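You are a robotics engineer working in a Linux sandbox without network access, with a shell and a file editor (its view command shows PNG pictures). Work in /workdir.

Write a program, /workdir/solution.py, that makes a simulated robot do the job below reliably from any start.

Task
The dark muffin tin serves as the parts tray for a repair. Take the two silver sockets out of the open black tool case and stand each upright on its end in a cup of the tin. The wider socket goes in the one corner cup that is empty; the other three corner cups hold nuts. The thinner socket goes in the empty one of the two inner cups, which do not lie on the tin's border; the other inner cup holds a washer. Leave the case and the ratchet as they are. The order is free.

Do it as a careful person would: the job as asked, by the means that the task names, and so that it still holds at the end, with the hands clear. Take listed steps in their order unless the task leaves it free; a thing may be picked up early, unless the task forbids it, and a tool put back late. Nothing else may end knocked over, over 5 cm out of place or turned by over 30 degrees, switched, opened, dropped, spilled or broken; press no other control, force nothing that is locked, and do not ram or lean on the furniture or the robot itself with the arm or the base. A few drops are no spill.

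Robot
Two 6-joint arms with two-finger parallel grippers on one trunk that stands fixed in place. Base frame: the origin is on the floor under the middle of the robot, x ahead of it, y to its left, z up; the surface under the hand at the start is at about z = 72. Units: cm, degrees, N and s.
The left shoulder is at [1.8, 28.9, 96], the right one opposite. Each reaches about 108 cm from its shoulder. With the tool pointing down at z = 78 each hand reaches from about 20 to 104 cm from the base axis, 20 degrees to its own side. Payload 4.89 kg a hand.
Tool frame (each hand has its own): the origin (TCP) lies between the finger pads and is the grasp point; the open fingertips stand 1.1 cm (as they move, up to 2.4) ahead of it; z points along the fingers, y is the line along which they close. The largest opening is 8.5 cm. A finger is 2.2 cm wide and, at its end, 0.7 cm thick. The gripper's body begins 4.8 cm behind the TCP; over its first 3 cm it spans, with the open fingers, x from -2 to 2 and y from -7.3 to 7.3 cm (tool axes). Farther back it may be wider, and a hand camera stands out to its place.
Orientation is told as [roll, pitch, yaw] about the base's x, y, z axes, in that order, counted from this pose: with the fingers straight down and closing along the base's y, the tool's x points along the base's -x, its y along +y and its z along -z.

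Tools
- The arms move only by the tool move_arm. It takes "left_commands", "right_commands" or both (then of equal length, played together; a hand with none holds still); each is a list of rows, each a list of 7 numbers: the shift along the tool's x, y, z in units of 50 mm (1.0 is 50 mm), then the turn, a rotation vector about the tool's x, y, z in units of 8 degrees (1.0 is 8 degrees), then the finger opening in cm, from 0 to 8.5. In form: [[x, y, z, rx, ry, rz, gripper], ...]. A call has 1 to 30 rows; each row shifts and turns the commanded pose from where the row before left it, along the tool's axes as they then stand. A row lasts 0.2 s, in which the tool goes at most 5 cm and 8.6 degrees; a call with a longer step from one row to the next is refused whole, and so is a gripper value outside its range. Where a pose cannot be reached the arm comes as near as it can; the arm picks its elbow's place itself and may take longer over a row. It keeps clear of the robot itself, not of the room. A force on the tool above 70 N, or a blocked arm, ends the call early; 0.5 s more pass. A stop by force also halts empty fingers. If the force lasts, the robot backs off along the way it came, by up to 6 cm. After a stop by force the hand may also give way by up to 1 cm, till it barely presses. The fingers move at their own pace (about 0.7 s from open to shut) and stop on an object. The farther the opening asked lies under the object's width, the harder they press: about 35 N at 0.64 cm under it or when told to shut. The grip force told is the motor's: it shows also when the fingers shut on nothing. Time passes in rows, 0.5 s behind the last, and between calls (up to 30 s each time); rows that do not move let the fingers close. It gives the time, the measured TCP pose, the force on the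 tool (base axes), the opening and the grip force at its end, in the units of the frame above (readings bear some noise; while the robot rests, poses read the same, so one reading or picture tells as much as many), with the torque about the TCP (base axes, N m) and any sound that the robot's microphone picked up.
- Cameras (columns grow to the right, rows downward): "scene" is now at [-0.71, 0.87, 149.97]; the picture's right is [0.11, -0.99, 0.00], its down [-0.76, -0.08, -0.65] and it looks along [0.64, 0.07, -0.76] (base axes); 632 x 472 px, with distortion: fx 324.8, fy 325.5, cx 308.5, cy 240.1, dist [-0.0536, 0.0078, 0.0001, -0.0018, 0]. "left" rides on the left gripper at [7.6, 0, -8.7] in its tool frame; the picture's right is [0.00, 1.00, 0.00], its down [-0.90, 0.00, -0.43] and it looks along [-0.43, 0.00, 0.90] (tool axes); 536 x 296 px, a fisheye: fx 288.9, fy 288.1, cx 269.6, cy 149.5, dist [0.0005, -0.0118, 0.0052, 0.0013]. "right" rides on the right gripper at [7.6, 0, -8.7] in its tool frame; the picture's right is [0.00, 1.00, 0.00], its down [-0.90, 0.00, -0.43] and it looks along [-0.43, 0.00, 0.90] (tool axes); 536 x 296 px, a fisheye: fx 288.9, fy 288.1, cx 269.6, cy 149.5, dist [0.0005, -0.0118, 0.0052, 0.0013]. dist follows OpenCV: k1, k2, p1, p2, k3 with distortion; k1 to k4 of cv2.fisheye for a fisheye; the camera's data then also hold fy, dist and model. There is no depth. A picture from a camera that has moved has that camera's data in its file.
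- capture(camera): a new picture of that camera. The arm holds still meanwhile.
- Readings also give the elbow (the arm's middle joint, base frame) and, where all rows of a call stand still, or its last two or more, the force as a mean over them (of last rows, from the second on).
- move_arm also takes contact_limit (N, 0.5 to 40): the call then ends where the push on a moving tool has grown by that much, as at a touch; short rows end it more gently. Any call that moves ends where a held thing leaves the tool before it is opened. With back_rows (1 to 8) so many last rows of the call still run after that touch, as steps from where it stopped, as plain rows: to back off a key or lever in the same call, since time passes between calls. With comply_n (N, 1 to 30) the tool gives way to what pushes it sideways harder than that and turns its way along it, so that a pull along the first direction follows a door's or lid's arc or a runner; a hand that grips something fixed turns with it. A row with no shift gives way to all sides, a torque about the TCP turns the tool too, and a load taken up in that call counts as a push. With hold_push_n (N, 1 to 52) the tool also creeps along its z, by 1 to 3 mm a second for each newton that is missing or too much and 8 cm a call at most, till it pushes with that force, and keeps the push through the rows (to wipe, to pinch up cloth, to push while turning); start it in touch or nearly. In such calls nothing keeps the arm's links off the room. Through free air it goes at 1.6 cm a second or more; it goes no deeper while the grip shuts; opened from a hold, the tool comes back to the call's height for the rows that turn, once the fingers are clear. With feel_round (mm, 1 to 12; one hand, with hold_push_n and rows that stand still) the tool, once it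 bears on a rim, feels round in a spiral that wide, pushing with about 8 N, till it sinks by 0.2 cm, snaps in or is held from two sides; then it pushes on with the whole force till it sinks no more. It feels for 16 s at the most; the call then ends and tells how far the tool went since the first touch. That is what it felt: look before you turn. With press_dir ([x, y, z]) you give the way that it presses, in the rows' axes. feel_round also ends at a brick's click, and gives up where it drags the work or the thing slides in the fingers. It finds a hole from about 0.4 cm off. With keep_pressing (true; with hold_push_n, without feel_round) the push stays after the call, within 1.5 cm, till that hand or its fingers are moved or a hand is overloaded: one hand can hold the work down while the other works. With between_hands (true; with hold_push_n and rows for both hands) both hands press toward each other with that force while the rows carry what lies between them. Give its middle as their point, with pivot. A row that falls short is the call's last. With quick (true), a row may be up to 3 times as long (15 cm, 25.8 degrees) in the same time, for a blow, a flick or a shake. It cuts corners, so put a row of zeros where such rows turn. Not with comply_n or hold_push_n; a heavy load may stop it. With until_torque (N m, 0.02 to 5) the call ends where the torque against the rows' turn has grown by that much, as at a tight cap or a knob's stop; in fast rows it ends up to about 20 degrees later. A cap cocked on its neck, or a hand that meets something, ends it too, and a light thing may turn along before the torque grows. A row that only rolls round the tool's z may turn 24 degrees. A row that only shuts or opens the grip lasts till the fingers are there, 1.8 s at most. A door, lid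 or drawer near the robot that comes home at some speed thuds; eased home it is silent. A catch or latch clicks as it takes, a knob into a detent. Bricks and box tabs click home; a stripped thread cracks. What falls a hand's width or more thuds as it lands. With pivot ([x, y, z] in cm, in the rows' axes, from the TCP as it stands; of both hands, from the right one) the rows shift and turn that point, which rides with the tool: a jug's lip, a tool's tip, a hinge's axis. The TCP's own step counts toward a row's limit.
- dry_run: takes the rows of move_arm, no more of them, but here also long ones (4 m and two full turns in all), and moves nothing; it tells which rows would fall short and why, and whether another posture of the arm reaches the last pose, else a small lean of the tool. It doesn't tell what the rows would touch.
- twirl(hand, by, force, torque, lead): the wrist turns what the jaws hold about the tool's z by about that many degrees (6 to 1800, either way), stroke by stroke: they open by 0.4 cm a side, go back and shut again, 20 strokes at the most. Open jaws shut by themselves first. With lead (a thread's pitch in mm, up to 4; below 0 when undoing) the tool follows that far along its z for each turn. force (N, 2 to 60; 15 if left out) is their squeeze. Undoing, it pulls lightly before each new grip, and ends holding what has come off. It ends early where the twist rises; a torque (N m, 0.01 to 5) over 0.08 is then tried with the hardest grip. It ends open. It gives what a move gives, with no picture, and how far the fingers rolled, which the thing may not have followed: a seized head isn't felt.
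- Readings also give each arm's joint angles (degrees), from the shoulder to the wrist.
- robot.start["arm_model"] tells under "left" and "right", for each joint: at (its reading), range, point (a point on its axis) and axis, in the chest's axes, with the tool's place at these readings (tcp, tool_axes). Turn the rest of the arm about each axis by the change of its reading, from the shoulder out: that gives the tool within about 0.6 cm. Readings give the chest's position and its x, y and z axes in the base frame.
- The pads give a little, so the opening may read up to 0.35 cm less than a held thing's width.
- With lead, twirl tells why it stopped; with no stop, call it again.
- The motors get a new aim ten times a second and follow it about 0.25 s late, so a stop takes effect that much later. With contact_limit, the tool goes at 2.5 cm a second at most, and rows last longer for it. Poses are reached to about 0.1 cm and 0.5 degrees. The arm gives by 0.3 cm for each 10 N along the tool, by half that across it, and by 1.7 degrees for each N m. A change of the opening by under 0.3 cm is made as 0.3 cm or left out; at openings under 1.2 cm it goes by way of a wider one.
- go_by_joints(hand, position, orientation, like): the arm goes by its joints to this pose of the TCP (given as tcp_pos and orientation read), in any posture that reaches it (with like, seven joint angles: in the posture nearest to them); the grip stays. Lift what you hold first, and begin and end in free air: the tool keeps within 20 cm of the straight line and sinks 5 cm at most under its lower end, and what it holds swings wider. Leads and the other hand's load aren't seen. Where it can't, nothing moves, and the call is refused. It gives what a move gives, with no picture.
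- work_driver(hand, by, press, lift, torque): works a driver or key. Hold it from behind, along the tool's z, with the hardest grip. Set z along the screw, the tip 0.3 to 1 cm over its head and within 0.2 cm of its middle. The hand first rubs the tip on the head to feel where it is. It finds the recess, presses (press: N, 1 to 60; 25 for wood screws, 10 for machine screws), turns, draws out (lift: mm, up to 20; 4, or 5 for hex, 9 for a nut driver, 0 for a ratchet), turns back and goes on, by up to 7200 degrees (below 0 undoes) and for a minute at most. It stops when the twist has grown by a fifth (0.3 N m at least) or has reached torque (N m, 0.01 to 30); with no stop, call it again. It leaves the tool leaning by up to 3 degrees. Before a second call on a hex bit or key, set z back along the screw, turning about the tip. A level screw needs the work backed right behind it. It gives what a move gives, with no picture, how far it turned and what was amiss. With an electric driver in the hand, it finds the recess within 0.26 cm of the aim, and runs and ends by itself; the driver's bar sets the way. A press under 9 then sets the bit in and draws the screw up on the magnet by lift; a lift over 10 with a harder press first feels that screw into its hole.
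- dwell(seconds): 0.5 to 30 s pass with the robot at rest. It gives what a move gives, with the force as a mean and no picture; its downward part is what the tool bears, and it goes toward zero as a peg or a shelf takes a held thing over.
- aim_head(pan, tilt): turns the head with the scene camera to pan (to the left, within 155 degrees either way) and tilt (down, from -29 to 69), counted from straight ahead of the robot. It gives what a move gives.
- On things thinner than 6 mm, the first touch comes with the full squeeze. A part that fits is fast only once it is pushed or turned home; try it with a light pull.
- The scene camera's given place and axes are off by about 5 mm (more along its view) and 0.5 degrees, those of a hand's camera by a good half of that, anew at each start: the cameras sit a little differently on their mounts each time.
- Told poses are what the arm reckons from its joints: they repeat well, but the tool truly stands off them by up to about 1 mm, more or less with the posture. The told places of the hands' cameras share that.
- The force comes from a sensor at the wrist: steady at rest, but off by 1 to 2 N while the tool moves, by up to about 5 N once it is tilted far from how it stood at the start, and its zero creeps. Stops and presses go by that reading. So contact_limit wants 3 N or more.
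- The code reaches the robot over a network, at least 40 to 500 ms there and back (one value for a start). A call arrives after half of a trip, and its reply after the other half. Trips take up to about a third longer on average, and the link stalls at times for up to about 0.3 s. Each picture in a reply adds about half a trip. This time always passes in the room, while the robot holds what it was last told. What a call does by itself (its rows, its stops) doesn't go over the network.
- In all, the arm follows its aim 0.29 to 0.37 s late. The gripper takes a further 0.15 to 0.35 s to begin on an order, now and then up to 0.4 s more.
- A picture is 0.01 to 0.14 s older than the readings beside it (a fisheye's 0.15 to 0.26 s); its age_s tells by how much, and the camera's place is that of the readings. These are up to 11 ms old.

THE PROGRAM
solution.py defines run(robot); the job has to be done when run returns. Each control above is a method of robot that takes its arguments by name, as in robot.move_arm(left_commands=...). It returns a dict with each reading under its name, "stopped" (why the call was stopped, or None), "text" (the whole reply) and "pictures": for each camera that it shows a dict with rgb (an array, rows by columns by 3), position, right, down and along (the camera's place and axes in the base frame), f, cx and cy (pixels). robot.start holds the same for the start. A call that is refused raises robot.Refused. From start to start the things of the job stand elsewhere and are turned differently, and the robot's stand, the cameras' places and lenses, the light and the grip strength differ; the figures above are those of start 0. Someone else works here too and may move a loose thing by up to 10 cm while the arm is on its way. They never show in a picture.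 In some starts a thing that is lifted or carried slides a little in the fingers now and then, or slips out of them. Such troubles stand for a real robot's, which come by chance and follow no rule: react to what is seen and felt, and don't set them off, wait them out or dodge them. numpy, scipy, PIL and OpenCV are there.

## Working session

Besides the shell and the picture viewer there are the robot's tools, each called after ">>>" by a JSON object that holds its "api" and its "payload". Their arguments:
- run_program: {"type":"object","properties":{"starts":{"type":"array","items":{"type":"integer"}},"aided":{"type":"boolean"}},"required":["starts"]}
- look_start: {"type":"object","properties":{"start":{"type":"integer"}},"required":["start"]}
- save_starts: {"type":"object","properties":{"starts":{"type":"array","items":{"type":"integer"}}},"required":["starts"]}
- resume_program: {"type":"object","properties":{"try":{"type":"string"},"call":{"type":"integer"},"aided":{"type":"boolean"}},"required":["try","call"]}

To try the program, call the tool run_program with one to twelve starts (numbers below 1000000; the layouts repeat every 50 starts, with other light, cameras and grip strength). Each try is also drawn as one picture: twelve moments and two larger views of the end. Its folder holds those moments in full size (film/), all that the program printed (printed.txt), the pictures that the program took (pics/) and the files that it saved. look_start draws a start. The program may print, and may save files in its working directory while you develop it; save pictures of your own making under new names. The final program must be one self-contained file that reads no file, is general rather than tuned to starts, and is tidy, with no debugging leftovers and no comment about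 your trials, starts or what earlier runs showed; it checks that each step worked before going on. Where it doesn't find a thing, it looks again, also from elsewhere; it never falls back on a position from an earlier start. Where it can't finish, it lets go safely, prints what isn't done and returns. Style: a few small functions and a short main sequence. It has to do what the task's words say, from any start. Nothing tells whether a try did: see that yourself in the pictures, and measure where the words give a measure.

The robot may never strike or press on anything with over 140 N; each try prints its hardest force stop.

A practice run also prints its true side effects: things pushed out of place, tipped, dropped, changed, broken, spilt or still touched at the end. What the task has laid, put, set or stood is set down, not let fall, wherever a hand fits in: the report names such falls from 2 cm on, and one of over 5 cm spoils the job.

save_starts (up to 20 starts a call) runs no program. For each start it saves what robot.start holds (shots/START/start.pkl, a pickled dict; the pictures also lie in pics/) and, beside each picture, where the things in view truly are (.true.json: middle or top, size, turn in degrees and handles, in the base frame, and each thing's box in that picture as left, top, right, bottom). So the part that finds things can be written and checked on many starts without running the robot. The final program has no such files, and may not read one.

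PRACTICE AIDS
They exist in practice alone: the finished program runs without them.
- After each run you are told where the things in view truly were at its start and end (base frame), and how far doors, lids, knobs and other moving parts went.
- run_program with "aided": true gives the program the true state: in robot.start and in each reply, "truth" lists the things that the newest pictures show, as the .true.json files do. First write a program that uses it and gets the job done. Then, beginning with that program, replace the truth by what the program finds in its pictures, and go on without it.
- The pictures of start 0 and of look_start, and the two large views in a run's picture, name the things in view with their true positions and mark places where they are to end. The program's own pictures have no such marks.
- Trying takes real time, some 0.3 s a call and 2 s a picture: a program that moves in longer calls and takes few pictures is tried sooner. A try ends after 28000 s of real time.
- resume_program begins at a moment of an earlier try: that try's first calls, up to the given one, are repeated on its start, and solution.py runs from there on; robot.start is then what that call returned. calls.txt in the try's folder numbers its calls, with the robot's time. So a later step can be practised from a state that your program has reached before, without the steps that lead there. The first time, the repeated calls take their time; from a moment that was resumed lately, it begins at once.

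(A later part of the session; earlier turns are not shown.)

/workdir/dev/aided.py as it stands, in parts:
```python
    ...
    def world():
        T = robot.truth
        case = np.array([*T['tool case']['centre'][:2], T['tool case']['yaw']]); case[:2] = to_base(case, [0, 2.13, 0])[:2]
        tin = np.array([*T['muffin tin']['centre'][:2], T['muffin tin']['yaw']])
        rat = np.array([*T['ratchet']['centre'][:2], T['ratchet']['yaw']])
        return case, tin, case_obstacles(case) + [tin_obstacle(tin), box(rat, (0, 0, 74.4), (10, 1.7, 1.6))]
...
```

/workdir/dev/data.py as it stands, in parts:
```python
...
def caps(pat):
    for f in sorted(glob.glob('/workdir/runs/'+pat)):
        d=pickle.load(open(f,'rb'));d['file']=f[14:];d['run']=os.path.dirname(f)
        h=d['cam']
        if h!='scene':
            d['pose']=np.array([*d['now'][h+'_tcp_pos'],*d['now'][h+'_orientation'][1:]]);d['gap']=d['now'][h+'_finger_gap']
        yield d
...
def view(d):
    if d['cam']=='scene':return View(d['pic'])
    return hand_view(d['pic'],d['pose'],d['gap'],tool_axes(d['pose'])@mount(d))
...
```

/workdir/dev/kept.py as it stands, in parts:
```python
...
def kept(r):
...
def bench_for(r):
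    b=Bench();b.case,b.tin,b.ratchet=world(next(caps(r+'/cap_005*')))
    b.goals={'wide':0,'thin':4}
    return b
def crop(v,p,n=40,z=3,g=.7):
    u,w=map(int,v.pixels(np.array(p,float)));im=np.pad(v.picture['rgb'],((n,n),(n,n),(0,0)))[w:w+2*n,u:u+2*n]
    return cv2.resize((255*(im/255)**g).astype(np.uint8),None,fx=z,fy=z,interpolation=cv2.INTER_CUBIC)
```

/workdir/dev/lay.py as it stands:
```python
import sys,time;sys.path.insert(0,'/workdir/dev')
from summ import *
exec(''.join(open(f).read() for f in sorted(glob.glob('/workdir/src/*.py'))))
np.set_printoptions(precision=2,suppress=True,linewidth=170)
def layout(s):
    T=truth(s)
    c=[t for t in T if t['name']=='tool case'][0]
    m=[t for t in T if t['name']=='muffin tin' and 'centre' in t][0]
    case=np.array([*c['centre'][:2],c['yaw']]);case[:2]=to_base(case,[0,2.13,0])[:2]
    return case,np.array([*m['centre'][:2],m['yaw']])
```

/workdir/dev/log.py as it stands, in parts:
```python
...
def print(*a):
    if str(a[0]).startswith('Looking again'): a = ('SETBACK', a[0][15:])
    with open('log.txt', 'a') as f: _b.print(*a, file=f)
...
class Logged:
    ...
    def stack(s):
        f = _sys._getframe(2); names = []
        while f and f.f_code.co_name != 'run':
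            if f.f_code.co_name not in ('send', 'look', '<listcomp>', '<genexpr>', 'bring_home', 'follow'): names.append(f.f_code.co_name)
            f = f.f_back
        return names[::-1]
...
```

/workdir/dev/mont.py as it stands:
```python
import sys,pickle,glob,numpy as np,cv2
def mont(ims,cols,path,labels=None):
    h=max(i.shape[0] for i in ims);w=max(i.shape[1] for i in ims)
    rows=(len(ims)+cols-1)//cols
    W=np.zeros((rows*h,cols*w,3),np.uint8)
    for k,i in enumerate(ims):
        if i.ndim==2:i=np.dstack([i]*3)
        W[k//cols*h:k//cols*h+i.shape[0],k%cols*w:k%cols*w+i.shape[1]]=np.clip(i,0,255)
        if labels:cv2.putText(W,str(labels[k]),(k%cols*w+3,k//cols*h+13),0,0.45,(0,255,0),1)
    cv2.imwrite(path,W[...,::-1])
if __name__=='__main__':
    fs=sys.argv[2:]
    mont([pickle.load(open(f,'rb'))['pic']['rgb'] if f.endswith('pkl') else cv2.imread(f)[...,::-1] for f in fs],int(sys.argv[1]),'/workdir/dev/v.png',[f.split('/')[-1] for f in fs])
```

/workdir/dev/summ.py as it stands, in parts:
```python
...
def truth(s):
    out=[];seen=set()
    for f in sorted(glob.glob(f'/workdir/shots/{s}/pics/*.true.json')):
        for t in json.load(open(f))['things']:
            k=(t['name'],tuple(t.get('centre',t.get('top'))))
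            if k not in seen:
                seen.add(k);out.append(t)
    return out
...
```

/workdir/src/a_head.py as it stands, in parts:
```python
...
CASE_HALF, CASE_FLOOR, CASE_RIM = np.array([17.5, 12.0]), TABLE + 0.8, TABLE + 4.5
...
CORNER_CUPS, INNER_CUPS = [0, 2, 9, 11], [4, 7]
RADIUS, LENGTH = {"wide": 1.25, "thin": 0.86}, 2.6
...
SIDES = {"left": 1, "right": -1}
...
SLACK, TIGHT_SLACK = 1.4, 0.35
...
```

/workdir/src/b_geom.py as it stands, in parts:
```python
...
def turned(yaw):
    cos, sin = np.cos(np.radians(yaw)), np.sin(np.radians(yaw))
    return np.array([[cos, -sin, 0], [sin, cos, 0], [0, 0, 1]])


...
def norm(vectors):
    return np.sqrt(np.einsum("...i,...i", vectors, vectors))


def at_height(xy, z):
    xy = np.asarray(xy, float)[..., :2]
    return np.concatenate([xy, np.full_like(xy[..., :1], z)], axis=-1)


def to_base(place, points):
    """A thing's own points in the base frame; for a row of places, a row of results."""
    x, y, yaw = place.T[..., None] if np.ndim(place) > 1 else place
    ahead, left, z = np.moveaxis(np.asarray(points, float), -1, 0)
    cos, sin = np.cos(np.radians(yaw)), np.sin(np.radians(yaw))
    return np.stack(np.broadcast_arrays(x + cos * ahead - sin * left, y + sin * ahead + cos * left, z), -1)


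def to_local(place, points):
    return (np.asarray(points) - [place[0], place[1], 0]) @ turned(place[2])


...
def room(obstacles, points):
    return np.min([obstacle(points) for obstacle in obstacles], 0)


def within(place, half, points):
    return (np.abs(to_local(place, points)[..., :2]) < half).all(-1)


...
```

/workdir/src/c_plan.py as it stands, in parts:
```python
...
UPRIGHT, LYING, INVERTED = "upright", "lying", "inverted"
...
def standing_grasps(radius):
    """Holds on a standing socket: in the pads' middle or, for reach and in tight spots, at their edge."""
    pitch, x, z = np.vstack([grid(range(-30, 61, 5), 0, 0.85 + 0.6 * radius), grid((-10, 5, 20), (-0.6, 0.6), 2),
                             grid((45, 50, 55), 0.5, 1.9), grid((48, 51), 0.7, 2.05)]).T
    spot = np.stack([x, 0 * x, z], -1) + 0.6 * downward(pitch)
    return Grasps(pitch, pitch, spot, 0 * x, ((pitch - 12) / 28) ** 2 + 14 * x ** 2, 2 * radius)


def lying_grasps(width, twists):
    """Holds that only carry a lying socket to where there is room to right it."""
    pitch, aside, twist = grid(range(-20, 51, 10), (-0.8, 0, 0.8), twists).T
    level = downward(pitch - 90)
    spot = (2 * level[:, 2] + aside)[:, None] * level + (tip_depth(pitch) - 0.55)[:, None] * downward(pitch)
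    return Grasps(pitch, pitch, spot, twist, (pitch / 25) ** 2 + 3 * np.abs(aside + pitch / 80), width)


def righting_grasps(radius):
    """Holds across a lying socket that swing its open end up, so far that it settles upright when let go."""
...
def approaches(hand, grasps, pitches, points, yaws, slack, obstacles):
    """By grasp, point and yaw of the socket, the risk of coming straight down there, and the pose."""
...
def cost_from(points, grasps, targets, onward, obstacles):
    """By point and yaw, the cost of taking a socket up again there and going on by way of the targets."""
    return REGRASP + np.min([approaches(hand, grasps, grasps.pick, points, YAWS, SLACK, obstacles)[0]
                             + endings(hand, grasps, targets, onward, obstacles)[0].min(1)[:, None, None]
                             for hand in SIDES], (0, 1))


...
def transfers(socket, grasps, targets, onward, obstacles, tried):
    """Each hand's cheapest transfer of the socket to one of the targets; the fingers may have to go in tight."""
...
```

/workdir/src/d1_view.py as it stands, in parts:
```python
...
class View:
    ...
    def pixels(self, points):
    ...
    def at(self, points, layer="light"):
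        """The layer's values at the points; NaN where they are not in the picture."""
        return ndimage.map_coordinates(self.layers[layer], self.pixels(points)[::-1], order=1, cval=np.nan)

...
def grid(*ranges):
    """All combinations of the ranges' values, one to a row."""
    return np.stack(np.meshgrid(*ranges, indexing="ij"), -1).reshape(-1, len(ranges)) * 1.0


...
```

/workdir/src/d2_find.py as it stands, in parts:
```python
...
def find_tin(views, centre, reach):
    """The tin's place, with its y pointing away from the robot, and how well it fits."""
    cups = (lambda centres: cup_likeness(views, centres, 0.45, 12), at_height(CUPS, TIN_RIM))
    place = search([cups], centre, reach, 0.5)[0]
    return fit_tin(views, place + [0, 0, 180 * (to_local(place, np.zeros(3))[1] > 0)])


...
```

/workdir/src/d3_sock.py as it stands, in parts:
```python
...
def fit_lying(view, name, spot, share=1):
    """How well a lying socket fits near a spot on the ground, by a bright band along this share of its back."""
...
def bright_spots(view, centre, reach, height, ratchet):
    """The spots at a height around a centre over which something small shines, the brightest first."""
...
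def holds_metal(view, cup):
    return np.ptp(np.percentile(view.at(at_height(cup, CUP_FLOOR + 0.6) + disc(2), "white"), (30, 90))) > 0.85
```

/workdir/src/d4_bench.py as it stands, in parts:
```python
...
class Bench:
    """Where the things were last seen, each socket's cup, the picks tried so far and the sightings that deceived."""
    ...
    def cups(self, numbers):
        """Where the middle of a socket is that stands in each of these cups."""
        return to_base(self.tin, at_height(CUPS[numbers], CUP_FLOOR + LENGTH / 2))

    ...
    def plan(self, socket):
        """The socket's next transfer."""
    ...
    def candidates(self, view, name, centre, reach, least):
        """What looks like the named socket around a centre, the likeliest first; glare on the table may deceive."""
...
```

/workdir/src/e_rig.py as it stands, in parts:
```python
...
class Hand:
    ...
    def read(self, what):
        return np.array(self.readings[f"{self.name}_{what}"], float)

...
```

View /workdir/dev/v2.png

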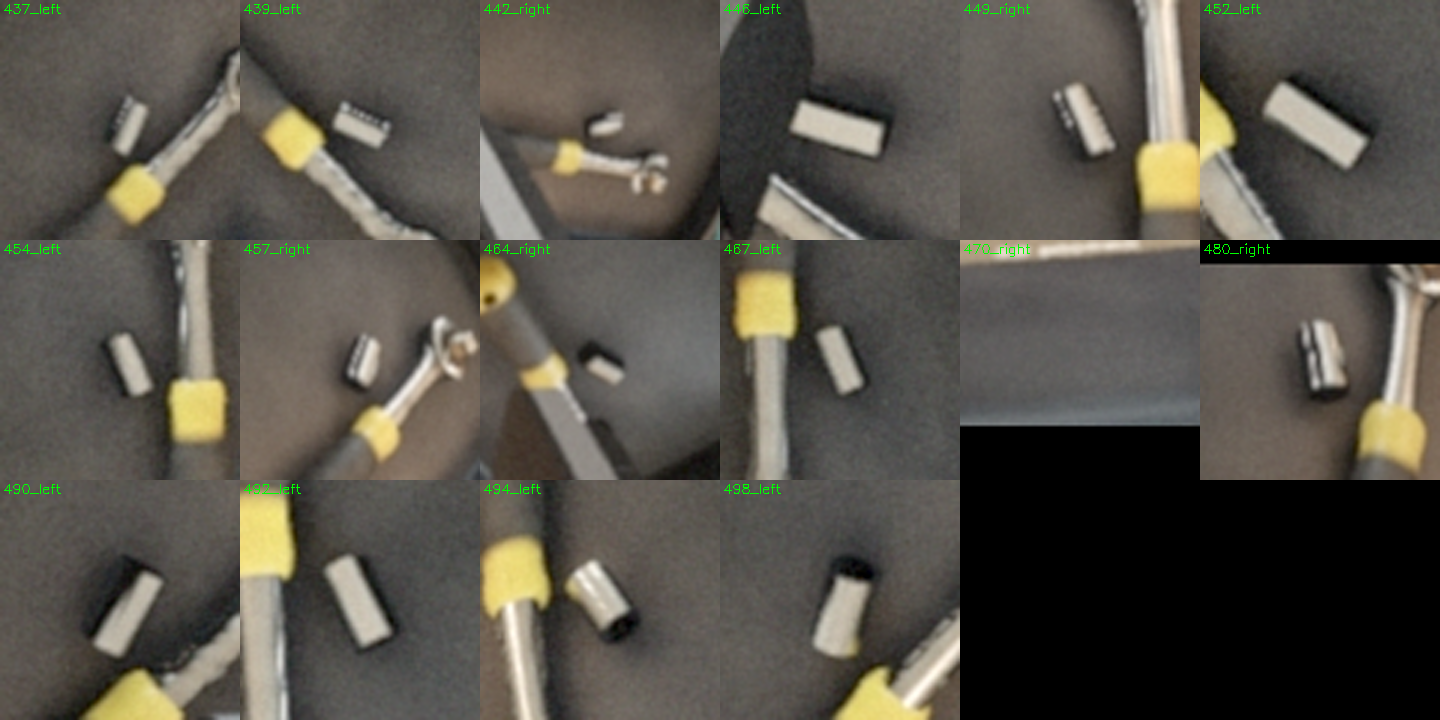

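```bash
cd /workdir && cat dev/plantest.py; grep -E "^PLAN" runs/024_start165/log.txt | cut -c1-330; cat > dev/t33.py <<'E'
exec(open('/workdir/dev/kept.py').read())
b=bench_for('024_start165');P=np.array([87.2,14.8,73.7])
V={f:v for t,f,v in kept('keep/165') if f in('442_right','452_left')}
b.tin,_=find_tin([V['442_right']],b.tin,40)
b.goals={n:[c for c in cs if not holds_metal(V['442_right'],b.cups(c))][0] for n,cs in(('wide',CORNER_CUPS),('thin',INNER_CUPS))}
for n in RADIUS:
    s=b.candidates(V['452_left'],n,P,6,.4)[0]
    for t in (0,180):
        s2=s._replace(yaw=s.yaw+t);r=b.plan(s2);print(n,s2.yaw,r.cost,r.width,r.pick)
        pd=plan_drag;plan_drag=lambda *a:(np.inf,);r=b.plan(s2);plan_drag=pd;print('   ',r.cost,r.width,r.pick)
E
python dev/t33.py; awk '$2>1290 && $2<1560 {printf "%s ", substr($4,1,1)}' keep/165/calls.txt
```

```text
exec(open('dev/lay.py').read())
def bench(s):
    b=Bench();b.case,b.tin=layout(s);b.ratchet=np.array([*to_base(b.case,[0,-4,0])[:2],b.case[2]]);b.goals={'wide':0,'thin':4};return b
def gaps(b,p):
    c,r,st,ro=arm_shape(p.hand,np.array([p.pick,p.put,raised(p.pick,HOVER),raised(p.put,HOVER)]),p.width+TIGHT_SLACK)
    g=np.min([o(c) for o in b.obstacles()],0)-r;return g[:,r>2].min(),g[0,r<=2].min(),g[1,r<=2].min()
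def chain(b,S):
    line='';worst=0
    for k in range(5):
        t0=time.time()
        try:p=b.plan(S)
        except Setback:return line+' INF',99,k
        if k==0:line+='%.0fs'%(time.time()-t0)
        line+=f" | {p.hand[0]} c{p.cost:.0f}{'' if p.width else ' DRAG'} p{p.pick[3]:.0f}>{p.put[3]:.0f} y{p.pick[4]:.0f}>{p.put[4]:.0f} g%.1f,%.1f,%.1f"%gaps(b,p)
        worst=max(worst,p.cost);c=p.put[:3]+p.spot@tool_axes(p.put)
        turn=p.pick[3]!=p.put[3]
        S=Socket(S.name,c,LYING,p.put[4]+180*(p.put[3]>0)) if S.posture==INVERTED else Socket(S.name,c,LYING,S.yaw+p.put[4]-p.pick[4]) if S.posture==LYING and not turn else Socket(S.name,c,UPRIGHT)
        if S.posture==UPRIGHT and norm(c-b.cups(b.goals[S.name]))<1:break
    return line,worst,k+1
if __name__=='__main__':
  for s in map(int,sys.argv[2:]):
    b=bench(s);rng=np.random.default_rng(s)
    for name,sk in(('wide',(13.1,6)),('thin',(-5.9,6))):
        S=Socket(name,to_base(b.case,[*sk,74.1]),UPRIGHT if sys.argv[1]=='s' else INVERTED)
        if sys.argv[1]=='l':
            r=RADIUS[name];a=rng.uniform(-180,180);ext=np.abs(turned(a)[:2,:2])@[1.3,r]
            while 1:
                q=np.clip(np.array(sk)+rng.normal(size=2)*4,ext-[16.7,11.2]+rng.exponential(.8,2),[16.7,11.2]-ext-rng.exponential(.8,2))
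                S=Socket(name,to_base(b.case,[*q,72.8+r]),LYING,a+b.case[2])
                if ratchet_obstacle(b.ratchet)(S.centre)>ext[1]:break
        if sys.argv[1]=='c':S=Socket(name,at_height(b.cups(rng.choice([0,1,3,4,5])),72.4+RADIUS[name]),LYING,rng.uniform(-180,180))
        line,worst,n=chain(b,S)
        if sys.argv[1]!='s' or worst>14:print(s,name,to_local(b.case,S.centre)[:2].round(1),'%.0f'%wrapped(S.yaw-b.case[2]),line,flush=True)
        else:print(f'({s}{name[0]}{n})',end=' ')
PLAN Socket(name='wide', centre=array([79.6 , 25.91, 74.1 ]), posture='upright', yaw=0) loc [12.87  5.99] Transfer(cost=np.float64(15.718019700490283), hand='left', width=2.5, spot=array([-0.25,  0.  ,  2.14]), pick=array([ 80.24,  25.68,  76.15,  25.  , -20.  ]), put=array([  70.95,  -16.87,   75.75,   25.  , -180.  ])) 1.3s
PLAN Socket(name='thin', centre=array([81.05,  7.02, 74.1 ]), posture='upright', yaw=0) loc [-6.08  5.88] Transfer(cost=np.float64(6.866522624587441), hand='right', width=1.72, spot=array([-0.34,  0.  ,  1.86]), pick=array([ 81.5 ,   6.38,  75.82,  35.  , -55.  ]), put=array([ 80.39, -25.53,  75.42,  35.  , -55.  ])) 1.5s
wide 114.0 40.58250193793362 0 [87.72 15.72 77.51 20.   70.  ]
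    74.39434274204814 2.6 [87.04 14.78 76.01 10.   24.  ]
wide 294.0 40.58250193793362 0 [87.72 15.72 77.51 20.   70.  ]
    71.64175458219512 2.6 [87.04 14.78 76.01 10.   24.  ]
thin 114.0 41.35221666276881 0 [87.67 15.48 76.73 20.   70.  ]
m c m m m m c m c m c m m m m c m c m c m m m m c m c m c m m m m c m c m c m m m m c m c m c m m m m c m m c m c m m c m m c m m c m m c m m c m c m c m c m c m m c m c m c m m c m c Traceback (most recent call last):
  File "/workdir/dev/t33.py", line 10, in <module>
    pd=plan_drag;plan_drag=lambda *a:(np.inf,);r=b.plan(s2);plan_drag=pd;print('   ',r.cost,r.width,r.pick)
                                                 ~~~~~~^^^^
  File "<string>", line 740, in plan
Setback: no hand can bring the thin socket to its cup
```

```bash
cd /workdir && cat dev/summ.py | head -20; ls shots | tr '\n' ' '; python - <<'E'
exec(open('dev/lay.py').read())
for t in truth(15):
    if t['name'] in('muffin tin','ratchet','tool case') or 'table' in t['name']:print(t)
E
```

```text
import json,pickle,sys,glob,numpy as np
def truth(s):
    out=[];seen=set()
    for f in sorted(glob.glob(f'/workdir/shots/{s}/pics/*.true.json')):
        for t in json.load(open(f))['things']:
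            k=(t['name'],tuple(t.get('centre',t.get('top'))))
            if k not in seen:
                seen.add(k);out.append(t)
    return out
if __name__=='__main__':
  for s in map(int,sys.argv[1:]):
    d=pickle.load(open(f'shots/{s}/start.pkl','rb'))
    print('==',s,d['left_tcp_pos'],d['right_tcp_pos'],d['head pan, tilt'],d['chest position'],d['left_orientation'])
    for t in truth(s):
        if t['name'] in('nut','washer'):continue
        print('  ',t['name'],t.get('centre',t.get('top')),t.get('size'),t.get('yaw'),t.get('tilt'),t.get('foot_top_z',''),t.get('now',''),t.get('pivot',''))
0 1 10 11 12 13 14 15 16 17 18 19 2 20 21 22 23 24 25 26 27 28 29 3 30 31 32 33 34 35 36 37 38 39 4 5 6 7 8 9 {'name': 'muffin tin', 'top': [71.7, -17.0, 72.4], 'size': [3.1, 3.1], 'yaw': -90.0}
{'name': 'muffin tin', 'top': [80.0, -25.0, 72.4], 'size': [3.1, 3.1], 'yaw': -90.0}
{'name': 'tool case', 'centre': [88.7, 13.5, 74.2], 'size': [35.0, 28.3, 4.5], 'yaw': 94.0, 'tilt': 0, 'foot_top_z': [72.0, 76.5], 'box': [159, 263, 266, 282]}
{'name': 'muffin tin', 'centre': [80.0, -29.0, 73.6], 'size': [35.0, 26.5, 3.3], 'yaw': -90.0, 'tilt': 0, 'foot_top_z': [72.0, 75.3], 'box': [-35, 106, 82, 227]}
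```

```bash
cd /workdir && cat > dev/real.py <<'E'
exec(open('/workdir/dev/lay.py').read())
def bench(s):
    b=Bench();b.case,b.tin=layout(s);T=truth(s)
    b.tin=b.tin+[0,0,180*(to_local(b.tin,np.zeros(3))[1]>0)]
    b.ratchet=np.array([*to_base(b.case,[0,-4,0])[:2],b.case[2]])
    G=[int(norm(b.cups(slice(None))-t['top']).argmin()) for t in T if t['name']=='muffin tin' and 'top' in t]
    b.goals={'wide':([g for g in G if g in CORNER_CUPS]+[0])[0],'thin':([g for g in G if g in INNER_CUPS]+[4])[0]}
    return b
E
cat > dev/t34.py <<'E'
exec(open('/workdir/dev/real.py').read())
for s in range(40):
    b=bench(s);o=''
    for n in RADIUS:
        cup,obstacles=b.cups(b.goals[n]),b.obstacles(n)
        rests = to_base(b.case, grid(np.linspace(-13.5, 13.5, 7), (-8, -4, 0, 4), CASE_FLOOR + LENGTH / 2))
        rests = rests[room(obstacles, rests) > 2.2];radius=RADIUS[n]
        standing, righting = standing_grasps(radius), righting_grasps(radius)
        stands, beds = np.vstack([cup, at_height(rests, CASE_FLOOR + LENGTH / 2)]), at_height(rests, CASE_FLOOR + radius)
        fs = np.append(0, cost_from(stands[1:], standing, cup, 0, obstacles).min(1))[:, None]
        fb = cost_from(beds, righting, stands, fs, obstacles)
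        o+=' %s %.0f %.0f'%(n[0],fs[1:].min(),fb.min())
    print(s,b.case.round(0),b.tin.round(0),to_local(b.case,[*b.tin[:2],0])[:2].round(0),o,flush=True)
E
time python dev/t34.py
```

```text
0 [  82.    9. -151.] [ 80. -29. -90.] [20. 33.]  w 14 20 t 9 18
1 [ 89.  15. -98.] [ 80. -29. -90.] [44. -3.]  w 13 19 t 9 18
2 [83. 10.  3.] [ 75. -29. -90.] [-10. -38.]  w 13 21 t 9 18
3 [ 84.   9. -91.] [ 80. -29. -90.] [38. -3.]  w 13 19 t 9 18
4 [73. 18. 94.] [ 75. -29. -90.] [-47.   2.]  w 13 20 t 9 18
5 [81. 15. 94.] [ 80. -24. -90.] [-39.   4.]  w 13 21 t 10 18
6 [ 80.  17. -20.] [ 75. -24. -90.] [ 10. -40.]  w 13 20 t 9 18
7 [  81.   16. -133.] [ 80. -24. -90.] [30. 27.]  w 13 19 t 9 18
8 [ 93.  11. -95.] [ 80. -29. -90.] [40. -9.]  w 13 19 t 9 18
9 [75. 18. 84.] [ 80. -29. -90.] [-46. -10.]  w 13 20 t 9 18
10 [75. 16. 22.] [ 75. -29. -90.] [-17. -42.]  w 13 21 t 9 18
11 [81. 13. 21.] [ 80. -29. -90.] [-16. -39.]  w 13 21 t 9 18
12 [ 78.  18. 179.] [ 70. -24. -90.] [ 7. 42.]  w 15 22 t 16 24
13 [ 70.  19. -34.] [ 70. -24. -90.] [ 24. -36.]  w 13 20 t 9 17
14 [  88.   13. -171.] [  61.  -17. -135.] [32. 25.]  w 13 20 t 9 18
15 [87. 13. 94.] [ 80. -29. -90.] [-42.  10.]  w 14 21 t 11 20
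16 [83.  8. 85.] [ 75. -34. -90.] [-42.   4.]  w 13 20 t 9 18
17 [ 87.  13. -51.] [  61.  -17. -135.] [  7. -39.]  w 13 20 t 9 18
18 [ 79.  18. 178.] [ 75. -24. -90.] [ 3. 42.]  w 20 26 t 18 26
19 [77. 17. 24.] [ 80. -24. -90.] [-14. -39.]  w 13 21 t 9 18
20 [  79.   18. -102.] [ 70. -24. -90.] [43. -0.]  w 13 19 t 9 17
21 [  81.   10. -163.] [ 75. -29. -90.] [17. 36.]  w 13 20 t 10 19
22 [  74.   14. -105.] [ 70. -29. -90.] [43.  8.]  w 13 19 t 9 17
23 [80. 14. 53.] [ 80. -29. -90.] [-34. -26.]  w 13 20 t 9 18
24 [  73.   15. -163.] [102. -10. -45.] [-21.  33.]  w 13 21 t 11 20
25 [78. 14. 13.] [ 70. -29. -90.] [-17. -40.]  w 13 21 t 9 18
26 [ 77.   8. 172.] [ 75. -34. -90.] [-4. 42.]  w 26 28 t 18 27
27 [  80.   20. -173.] [ 75. -24. -90.] [11. 43.]  w 15 21 t 14 22
28 [ 88.   6. -12.] [ 80. -34. -90.] [  1. -41.]  w 13 21 t 9 18
29 [  85.   10. -172.] [ 80. -29. -90.] [11. 38.]  w 14 21 t 11 20
30 [ 77.   7. 104.] [ 75. -34. -90.] [-39.  12.]  w 13 20 t 10 18
31 [77. 11. 78.] [ 75. -29. -90.] [-40.  -6.]  w 13 20 t 9 18
32 [  75.   11. -179.] [ 80. -29. -90.] [-4. 40.]  w 19 24 t 16 24
33 [ 79.  15. -81.] [ 75. -29. -90.] [ 42. -11.]  w 13 19 t 9 18
34 [ 81.  10. -93.] [ 75. -34. -90.] [44. -4.]  w 13 19 t 9 18
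35 [ 77.   9. -90.] [ 70. -29. -90.] [38. -7.]  w 13 19 t 9 17
36 [74. 14.  0.] [ 80. -24. -90.] [  6. -38.]  w 13 20 t 9 18
37 [ 75.  18. 103.] [ 70. -24. -90.] [-40.  14.]  w 13 20 t 10 19
38 [  83.   24. -171.] [ 85. -19. -90.] [ 5. 43.]  w 18 23 t 13 22
39 [ 84.   5. -81.] [ 75. -34. -90.] [ 37. -15.]  w 13 19 t 9 18
real	3m48.831s
user	3m16.998s
sys	0m29.849s
```

```bash
cd /workdir && cat > dev/t33.py <<'E'
exec(open('/workdir/dev/kept.py').read())
b=bench_for('024_start165');P=np.array([87.2,14.8,73.7])
V={f:v for t,f,v in kept('keep/165') if f in('442_right','452_left')}
b.tin,_=find_tin([V['442_right']],b.tin,40)
b.goals={n:[c for c in cs if not holds_metal(V['442_right'],b.cups(c))][0] for n,cs in(('wide',CORNER_CUPS),('thin',INNER_CUPS))}
print(b.tin,b.goals)
for n in RADIUS:
    s=b.candidates(V['452_left'],n,P,6,.4)[0];print(s,to_local(b.case,s.centre))
    cup,obstacles=b.cups(b.goals[n]),b.obstacles(n)
    rests = to_base(b.case, grid(np.linspace(-13.5, 13.5, 7), (-8, -4, 0, 4), CASE_FLOOR + LENGTH / 2))
    rests = rests[room(obstacles, rests) > 2.2];radius=RADIUS[n]
    standing, righting = standing_grasps(radius), righting_grasps(radius)
    stands, beds = np.vstack([cup, at_height(rests, CASE_FLOOR + LENGTH / 2)]), at_height(rests, CASE_FLOOR + radius)
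    fs = np.append(0, cost_from(stands[1:], standing, cup, 0, obstacles).min(1))[:, None]
    fb = cost_from(beds, righting, stands, fs, obstacles);print(fs[1:].min(),fb.min())
    for way in [(righting, stands, fs), (lying_grasps(2 * radius, (0, 180)), beds, fb),(lying_grasps(LENGTH, (-90, 90)), beds, fb)]:
        print([round(t.cost) if t.cost<1e9 else 'inf' for t in transfers(s,*way,obstacles,[])],[approaches(h,way[0],way[0].pick,s.centre,s.yaw,TIGHT_SLACK,obstacles)[0].min().round(1) for h in SIDES])
E
python dev/t33.py
```

```text
[ 79.87 -28.92 269.95] {'wide': 0, 'thin': 4}
Socket(name='wide', centre=array([87.45, 14.97, 74.05]), posture='lying', yaw=np.float64(114.0)) [ 1.55 -0.99 74.05]
13.815443133551568 20.83887764687247
['inf', 'inf'] [np.float64(inf), np.float64(inf)]
['inf', 'inf'] [np.float64(inf), np.float64(inf)]
[74, 'inf'] [np.float64(33.1), np.float64(inf)]
Socket(name='thin', centre=array([87.4 , 14.73, 73.66]), posture='lying', yaw=np.float64(114.0)) [ 1.31 -0.92 73.66]
10.560951325741145 20.28377714848525
['inf', 'inf'] [np.float64(inf), np.float64(inf)]
['inf', 'inf'] [np.float64(inf), np.float64(inf)]
['inf', 'inf'] [np.float64(inf), np.float64(inf)]
```

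```bash
cd /workdir && cat > dev/t35.py <<'E'
exec(open('/workdir/dev/kept.py').read())
b=bench_for('024_start165');b.tin=np.array([80,-29,-90.])
last=None
for t,f,v in kept('keep/165'):
    if t>1000:break
    c=b.candidates(v,'wide',b.case,30,0.6)+[s for s in b.candidates(v,'thin',b.case,30,0.6) if s.posture!=LYING]
    print(int(t),f[:5],int(v.position[2]),' '.join(s.posture[0]+('' if s.posture==LYING else s.name[0])+'(%.0f,%.0f)'%tuple(s.centre[:2]) for s in c),end=' | ')
E
python dev/t35.py; echo; awk '$2<1000 {if (substr($4,1,1)=="m") n++; else {if(n>3) printf "%s:%d ", $2,n; n=0}}' keep/165/calls.txt
```

```text
17 010_l 119 uw(80,26) ut(81,7) | 25 014_r 118 uw(80,26) | 36 019_l 120 uw(80,26) | 40 021_l 119 ut(81,7) | 49 025_r 123  | 60 030_l 112 ut(81,7) | 72 035_r 97  | 75 037_r 96 ut(81,7) | 88 041_l 106  | 98 045_r 107  | 106 048_r 95  | 112 050_r 109  | 115 053_r 108  | 126 057_l 110 uw(80,26) ut(81,7) | 129 060_l 96 uw(80,26) | 135 062_l 96 uw(80,26) ut(81,7) | 158 073_l 121 l(85,26) ut(81,7) | 161 075_l 118 l(85,26) ut(81,7) | 172 079_r 119  | 184 083_l 96 ut(81,7) | 187 085_l 96 l(85,26) | 200 090_r 94 ut(81,7) | 224 100_l 117 l(85,26) l(76,14) | 227 102_l 117 l(85,26) | 235 105_r 118  | 244 109_l 96 l(85,26) | 247 111_l 96 l(77,15) | 251 113_l 96 l(85,25) | 259 116_l 97 l(77,15) l(86,26) | 287 128_l 93 uw(82,18) l(77,15) | 291 131_l 95 uw(82,18) | 315 140_l 122 uw(84,17) l(77,15) | 317 142_l 125 uw(84,17) l(77,15) | 328 146_r 121  | 338 149_l 97 uw(84,17) | 341 151_l 96 uw(84,17) l(77,15) | 345 153_l 92 l(77,15) | 351 156_l 98 uw(84,17) l(77,15) | 367 163_l 98 uw(84,17) l(77,16) | 380 166_r 94 uw(84,17) | 396 170_l 100 uw(84,17) | 422 179_l 123 l(82,14) | 425 181_l 119 uw(84,17) l(82,14) | 434 184_r 117  | 445 188_l 97 uw(84,17) l(82,14) | 448 190_l 98 uw(84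,17) l(82,14) | 453 192_l 93 uw(84,17) l(82,14) | 478 201_l 124 l(84,13) | 483 203_l 122 l(84,13) | 491 207_r 118  | 502 210_l 96 l(84,13) | 505 212_l 97 l(84,13) | 513 214_l 105 l(84,13) | 519 217_l 108 l(84,13) | 528 220_r 107 l(84,13) | 534 222_r 110  | 542 224_r 109  | 545 226_r 96  | 557 230_l 110 l(84,13) | 561 232_l 108 l(83,13) | 572 235_r 107  | 575 237_r 96  | 580 239_r 108  | 584 242_r 97  | 588 244_r 109  | 601 247_l 98 l(84,13) | 605 249_l 98  | 617 253_r 98  | 630 256_l 99 l(84,13) | 632 258_l 100 l(84,13) | 636 260_l 98 l(84,13) l(82,15) | 639 262_l 98 l(84,13) | 642 264_l 99  | 649 266_l 96 l(84,12) | 663 270_r 100 l(84,13) | 698 286_l 119 l(81,14) | 704 288_l 125 l(81,14) | 715 291_r 120  | 725 294_l 96  | 729 296_l 110  | 733 299_l 105  | 743 302_r 106 l(81,13) | 746 304_r 107  | 752 306_r 107  | 755 308_r 97  | 767 311_l 110 l(81,14) | 770 313_l 110 l(81,14) | 782 317_r 110  | 785 319_r 97  | 797 322_l 111  | 808 325_r 95  | 813 327_r 96  | 817 329_r 105  | 821 332_r 98  | 824 334_r 95  | 827 336_r 97  | 830 338_r 96  | 833 340_r 98 l(81,14) | 848 343_l 96 l(82,14) | 852 345_l 100 l(81,14) | 856 347_l 97  | 868 351_l 120  | 871 353_l 116 l(81,14) | 880 356_r 120  | 891 359_l 96 l(81,14) | 904 362_r 107  | 907 364_r 96  | 919 368_l 110 l(81,14) | 931 371_r 110  | 934 373_r 96  | 938 375_r 107  | 941 377_r 97  | 947 379_r 106  | 958 382_l 106  | 969 386_r 98  | 982 389_l 110 l(81,14) | 995 392_r 107  | 999 394_r 96  | 
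12.7:4 158.7:7 224.6:7 287.0:10 315.2:7 367.4:5 422.3:7 478.2:7 698.7:14 
```

```bash
cd /workdir && sed -n '190,202p' keep/165/calls.txt | tr '\n' ';'; sed -n '44,54p' keep/165/calls.txt | tr '\n' ';'; awk '$2>452 && $2<480' keep/165/calls.txt | tr '\n' ';'; python dev/mont.py 2 keep/165/p/{190,192,201,210}_left.png
```

```text
190 557.5 s capture;191 560.8 s move_arm;192 561.0 s capture;193 567.4 s move_arm;194 572.6 s move_arm;195 572.8 s capture;196 575.4 s move_arm;197 575.7 s capture;198 579.8 s move_arm;199 580.0 s capture;200 584.2 s move_arm;201 584.4 s capture;202 588.0 s move_arm;44 129.9 s capture;45 135.5 s move_arm;46 135.7 s capture;47 138.0 s move_arm;48 141.9 s move_arm;49 144.0 s move_arm;50 146.0 s move_arm;51 147.5 s move_arm;52 152.6 s move_arm;53 158.5 s move_arm;54 158.7 s capture;155 453.2 s move_arm;156 453.4 s capture;157 455.5 s move_arm;158 459.4 s move_arm;159 461.7 s move_arm;160 464.3 s move_arm;161 465.8 s move_arm;162 471.7 s move_arm;163 478.0 s move_arm;164 478.2 s capture;
```

View /workdir/dev/v.png

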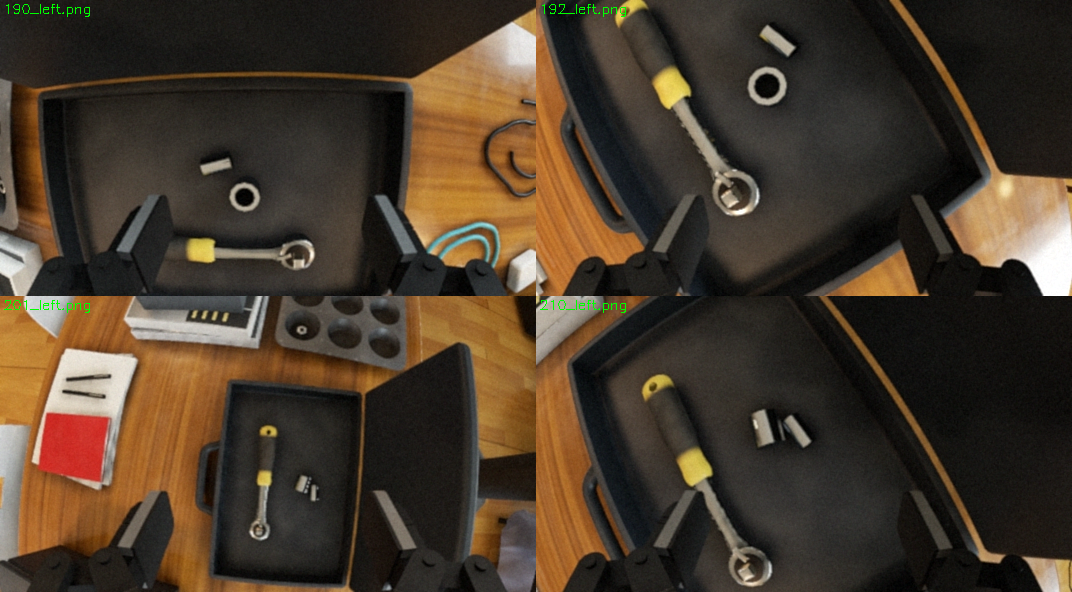

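```bash
cd /workdir && awk '$2>660 && $2<700 {printf "%s ", $2}' keep/165/calls.txt; python dev/mont.py 2 keep/165/p/{266_left,270_right,286_left,291_right}.png; grep -n "165" -A8 /tmp/bash_jobs*/*/stdout 2>/dev/null | head -0
```

```text
663.6 663.8 666.8 670.3 671.7 673.4 674.9 676.3 678.0 679.5 680.9 682.6 683.9 686.3 693.8 698.5 698.7 
```

View /workdir/dev/v.png

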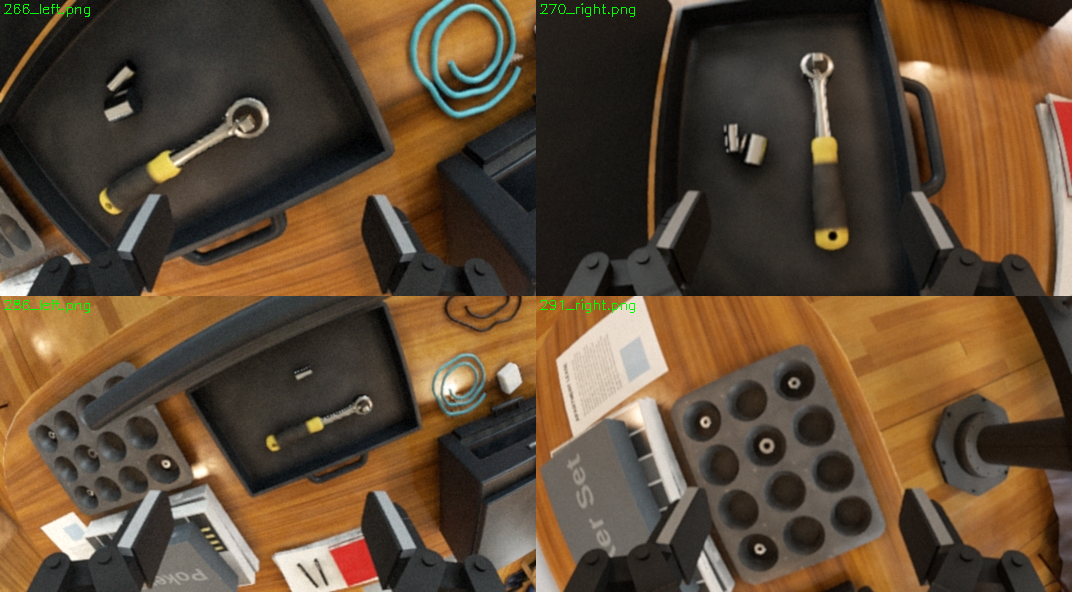

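```bash
cd /workdir && grep -h "'release', 'grip'" runs/0{19,2}*/log.txt | sed -E 's/.*gap ([0-9.]+) ([0-9.-]+).*/\1 \2/' | awk '{print ($2>1?"F":"ok"), ($2>1?$0:"")}' | sort | uniq -c | head; grep -h "'take', 'grip'" runs/0{19,2}*/log.txt | sed -E 's/.*gap ([0-9.]+) ([0-9.-]+).*/\1 \2/' | awk '$2>3{printf "%.1f\n",$1}' | sort | uniq -c | tr '\n' ';'; grep -h "'drag'" runs/*/log.txt | cut -c1-190 | sed 's/  */ /g' | head -12
cat > dev/t36.py <<'E'
exec(open('/workdir/dev/kept.py').read())
ims=[]
for d in caps('024_start16[57]/cap*'):
    if d['cam']=='scene' or 'ratchet' not in d['known']:continue
    v=view(d);case=world(d)[0];H=to_base(case,[0,-14.5,74.2])
    s=v.position-H
    if norm(s)>38 or np.isnan(v.at(to_base(case,grid((-5,5),(-16,-12),74.2)))).any():continue
    n=60;z=3;im=crop(v,H,n,z,.6);u,w=map(int,v.pixels(H))
    for zz,col in((74.25,(255,0,0)),):
        pts=to_base(case,np.array([[-5.3,-12,zz],[-5.3,-15.6,zz],[5.3,-15.6,zz],[5.3,-12,zz]]))
        px=(np.stack(v.pixels(pts),-1)-[u-n,w-n]+.5)*z;cv2.polylines(im,[np.int32(px)],False,col,1)
    pts=to_base(case,np.array([[-6,-12,76.5],[6,-12,76.5]]));px=(np.stack(v.pixels(pts),-1)-[u-n,w-n]+.5)*z;cv2.polylines(im,[np.int32(px)],False,(0,255,0),1)
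    l=s@turned(case[2]);ims.append((np.degrees(np.arctan2(l[1],l[2])),im))
ims.sort(key=lambda a:a[0]);print(len(ims));ims=[ims[i] for i in np.linspace(0,len(ims)-1,8).astype(int)]
mont([i for _,i in ims],4,'dev/v.png',['%.0f'%a for a,_ in ims])
E
python dev/t36.py
```

```text
    103 ok 
     41 1.6;     17 1.7;     23 2.3;     11 2.4;     22 2.5;     24 2.6; 1471.5 ['move_on', 'drag'] l 26 [69.24, -0.71, 77.02] [-0.1, -10.2, -69.9] F [1.1, 0.1, 0.2] gap 0.0 21.8 
 1474.0 ['move_on', 'drag', 'rise'] l 9 [69.18, -0.71, 83.56] [-0.1, -10.2, -69.9] F [1.0, 0.1, -0.8] gap 0.0 22.1 
 137.1 ['move_on', 'drag'] l 26 [73.44, -2.22, 77.95] [-0.1, -5.0, -59.9] F [0.0, -1.2, 0.9] gap 0.0 24.2 ["stopped in row 24 (left hand): the force on the tool changed by as much as was 
 141.1 ['move_on', 'drag'] l 16 [76.31, 0.49, 77.94] [-0.2, -5.1, -60.0] F [-1.0, -1.3, 4.5] gap 0.0 24.4 
 143.6 ['move_on', 'drag', 'rise'] l 9 [76.27, 0.61, 84.21] [0.2, -5.3, -60.0] F [-0.1, -1.3, -0.8] gap 0.0 23.9 
 202.7 ['move_on', 'drag'] l 26 [90.03, 7.04, 77.95] [-0.1, -5.2, -49.8] F [0.2, -1.3, 0.2] gap 0.0 22.8 ["stopped in row 24 (left hand): the force on the tool changed by as much as was a
 206.6 ['move_on', 'drag'] l 16 [86.13, 7.01, 77.96] [0.1, -5.5, -49.8] F [1.7, -1.3, 5.2] gap 0.0 22.8 
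 209.2 ['move_on', 'drag', 'rise'] l 9 [86.03, 6.94, 84.12] [0.1, -5.5, -49.8] F [0.2, -0.8, -0.5] gap 0.0 22.5 
 245.2 ['move_on', 'drag'] l 26 [75.62, 1.4, 77.59] [0.2, -4.8, -69.9] F [-0.3, 0.1, 0.1] gap 0.0 17.3 ["stopped in row 25 (left hand): the force on the tool changed by as much as was ask
 249.1 ['move_on', 'drag'] l 16 [74.87, 5.12, 77.57] [0.4, -5.0, -69.9] F [0.5, -2.0, 6.1] gap 0.0 17.8 
 251.6 ['move_on', 'drag', 'rise'] l 9 [74.81, 5.24, 83.86] [-0.1, -4.8, -69.9] F [0.3, 0.0, -0.8] gap 0.0 17.5 
 349.2 ['move_on', 'drag'] l 26 [82.13, 6.76, 76.93] [0.1, -10.1, -46.1] F [-0.2, -0.3, 0.4] gap 0.0 19.7 ["stopped in row 24 (left hand): the force on the tool changed by as much as was 
6
```

View /workdir/dev/v.png

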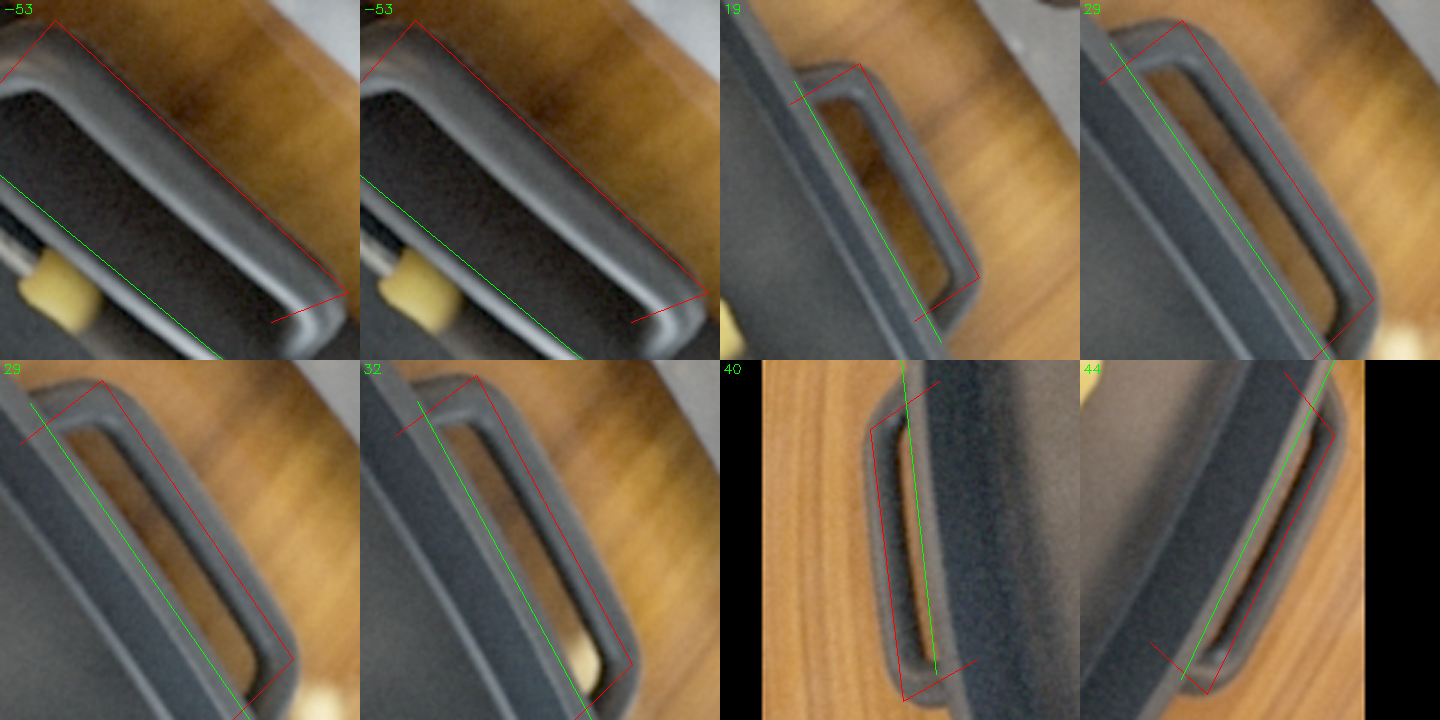

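```bash
cd /workdir && cat > dev/t37.py <<'E'
exec(open('/workdir/dev/kept.py').read())
b=bench_for('024_start167');ims=[];lab=[];R=[]
for t,f,v in kept('keep/167'):
    H=to_base(b.case,[0,-14,75.])
    if v.position[2]>105 or np.isnan(v.at(H[None])[0]):continue
    sp=[s for s in bright_spots(v,H,7,74.8,b.ratchet) if within(np.array([*H[:2],b.case[2]]),(7,3),s)]
    if not sp:continue
    q,s=fit_lying(v,'wide',sp[0])
    if q<.5:continue
    R.append((to_local(b.case,v.position),to_local(b.case,s.centre+[0,0,.7*1.25])));ims.append(crop(v,s.centre,50,3));lab.append('%s %d %.2f'%(f,t,q))
    if len(R)==10:break
for n in (3,4,6,10):
    A=np.zeros((3,3));B=np.zeros(3)
    for c,p in R[:n]:
        d=(p-c)/norm(p-c);M=np.eye(3)-np.outer(d,d);A+=M;B+=M@c
    print(np.linalg.solve(A,B)-[0,0,1.7*1.25])
mont(ims,5,'dev/v.png',lab)
E
python dev/t37.py
```

```text
[  3.04 -13.22  74.31]
[  3.04 -13.21  74.28]
[  3.02 -13.21  74.31]
[  2.9  -13.24  74.03]
```

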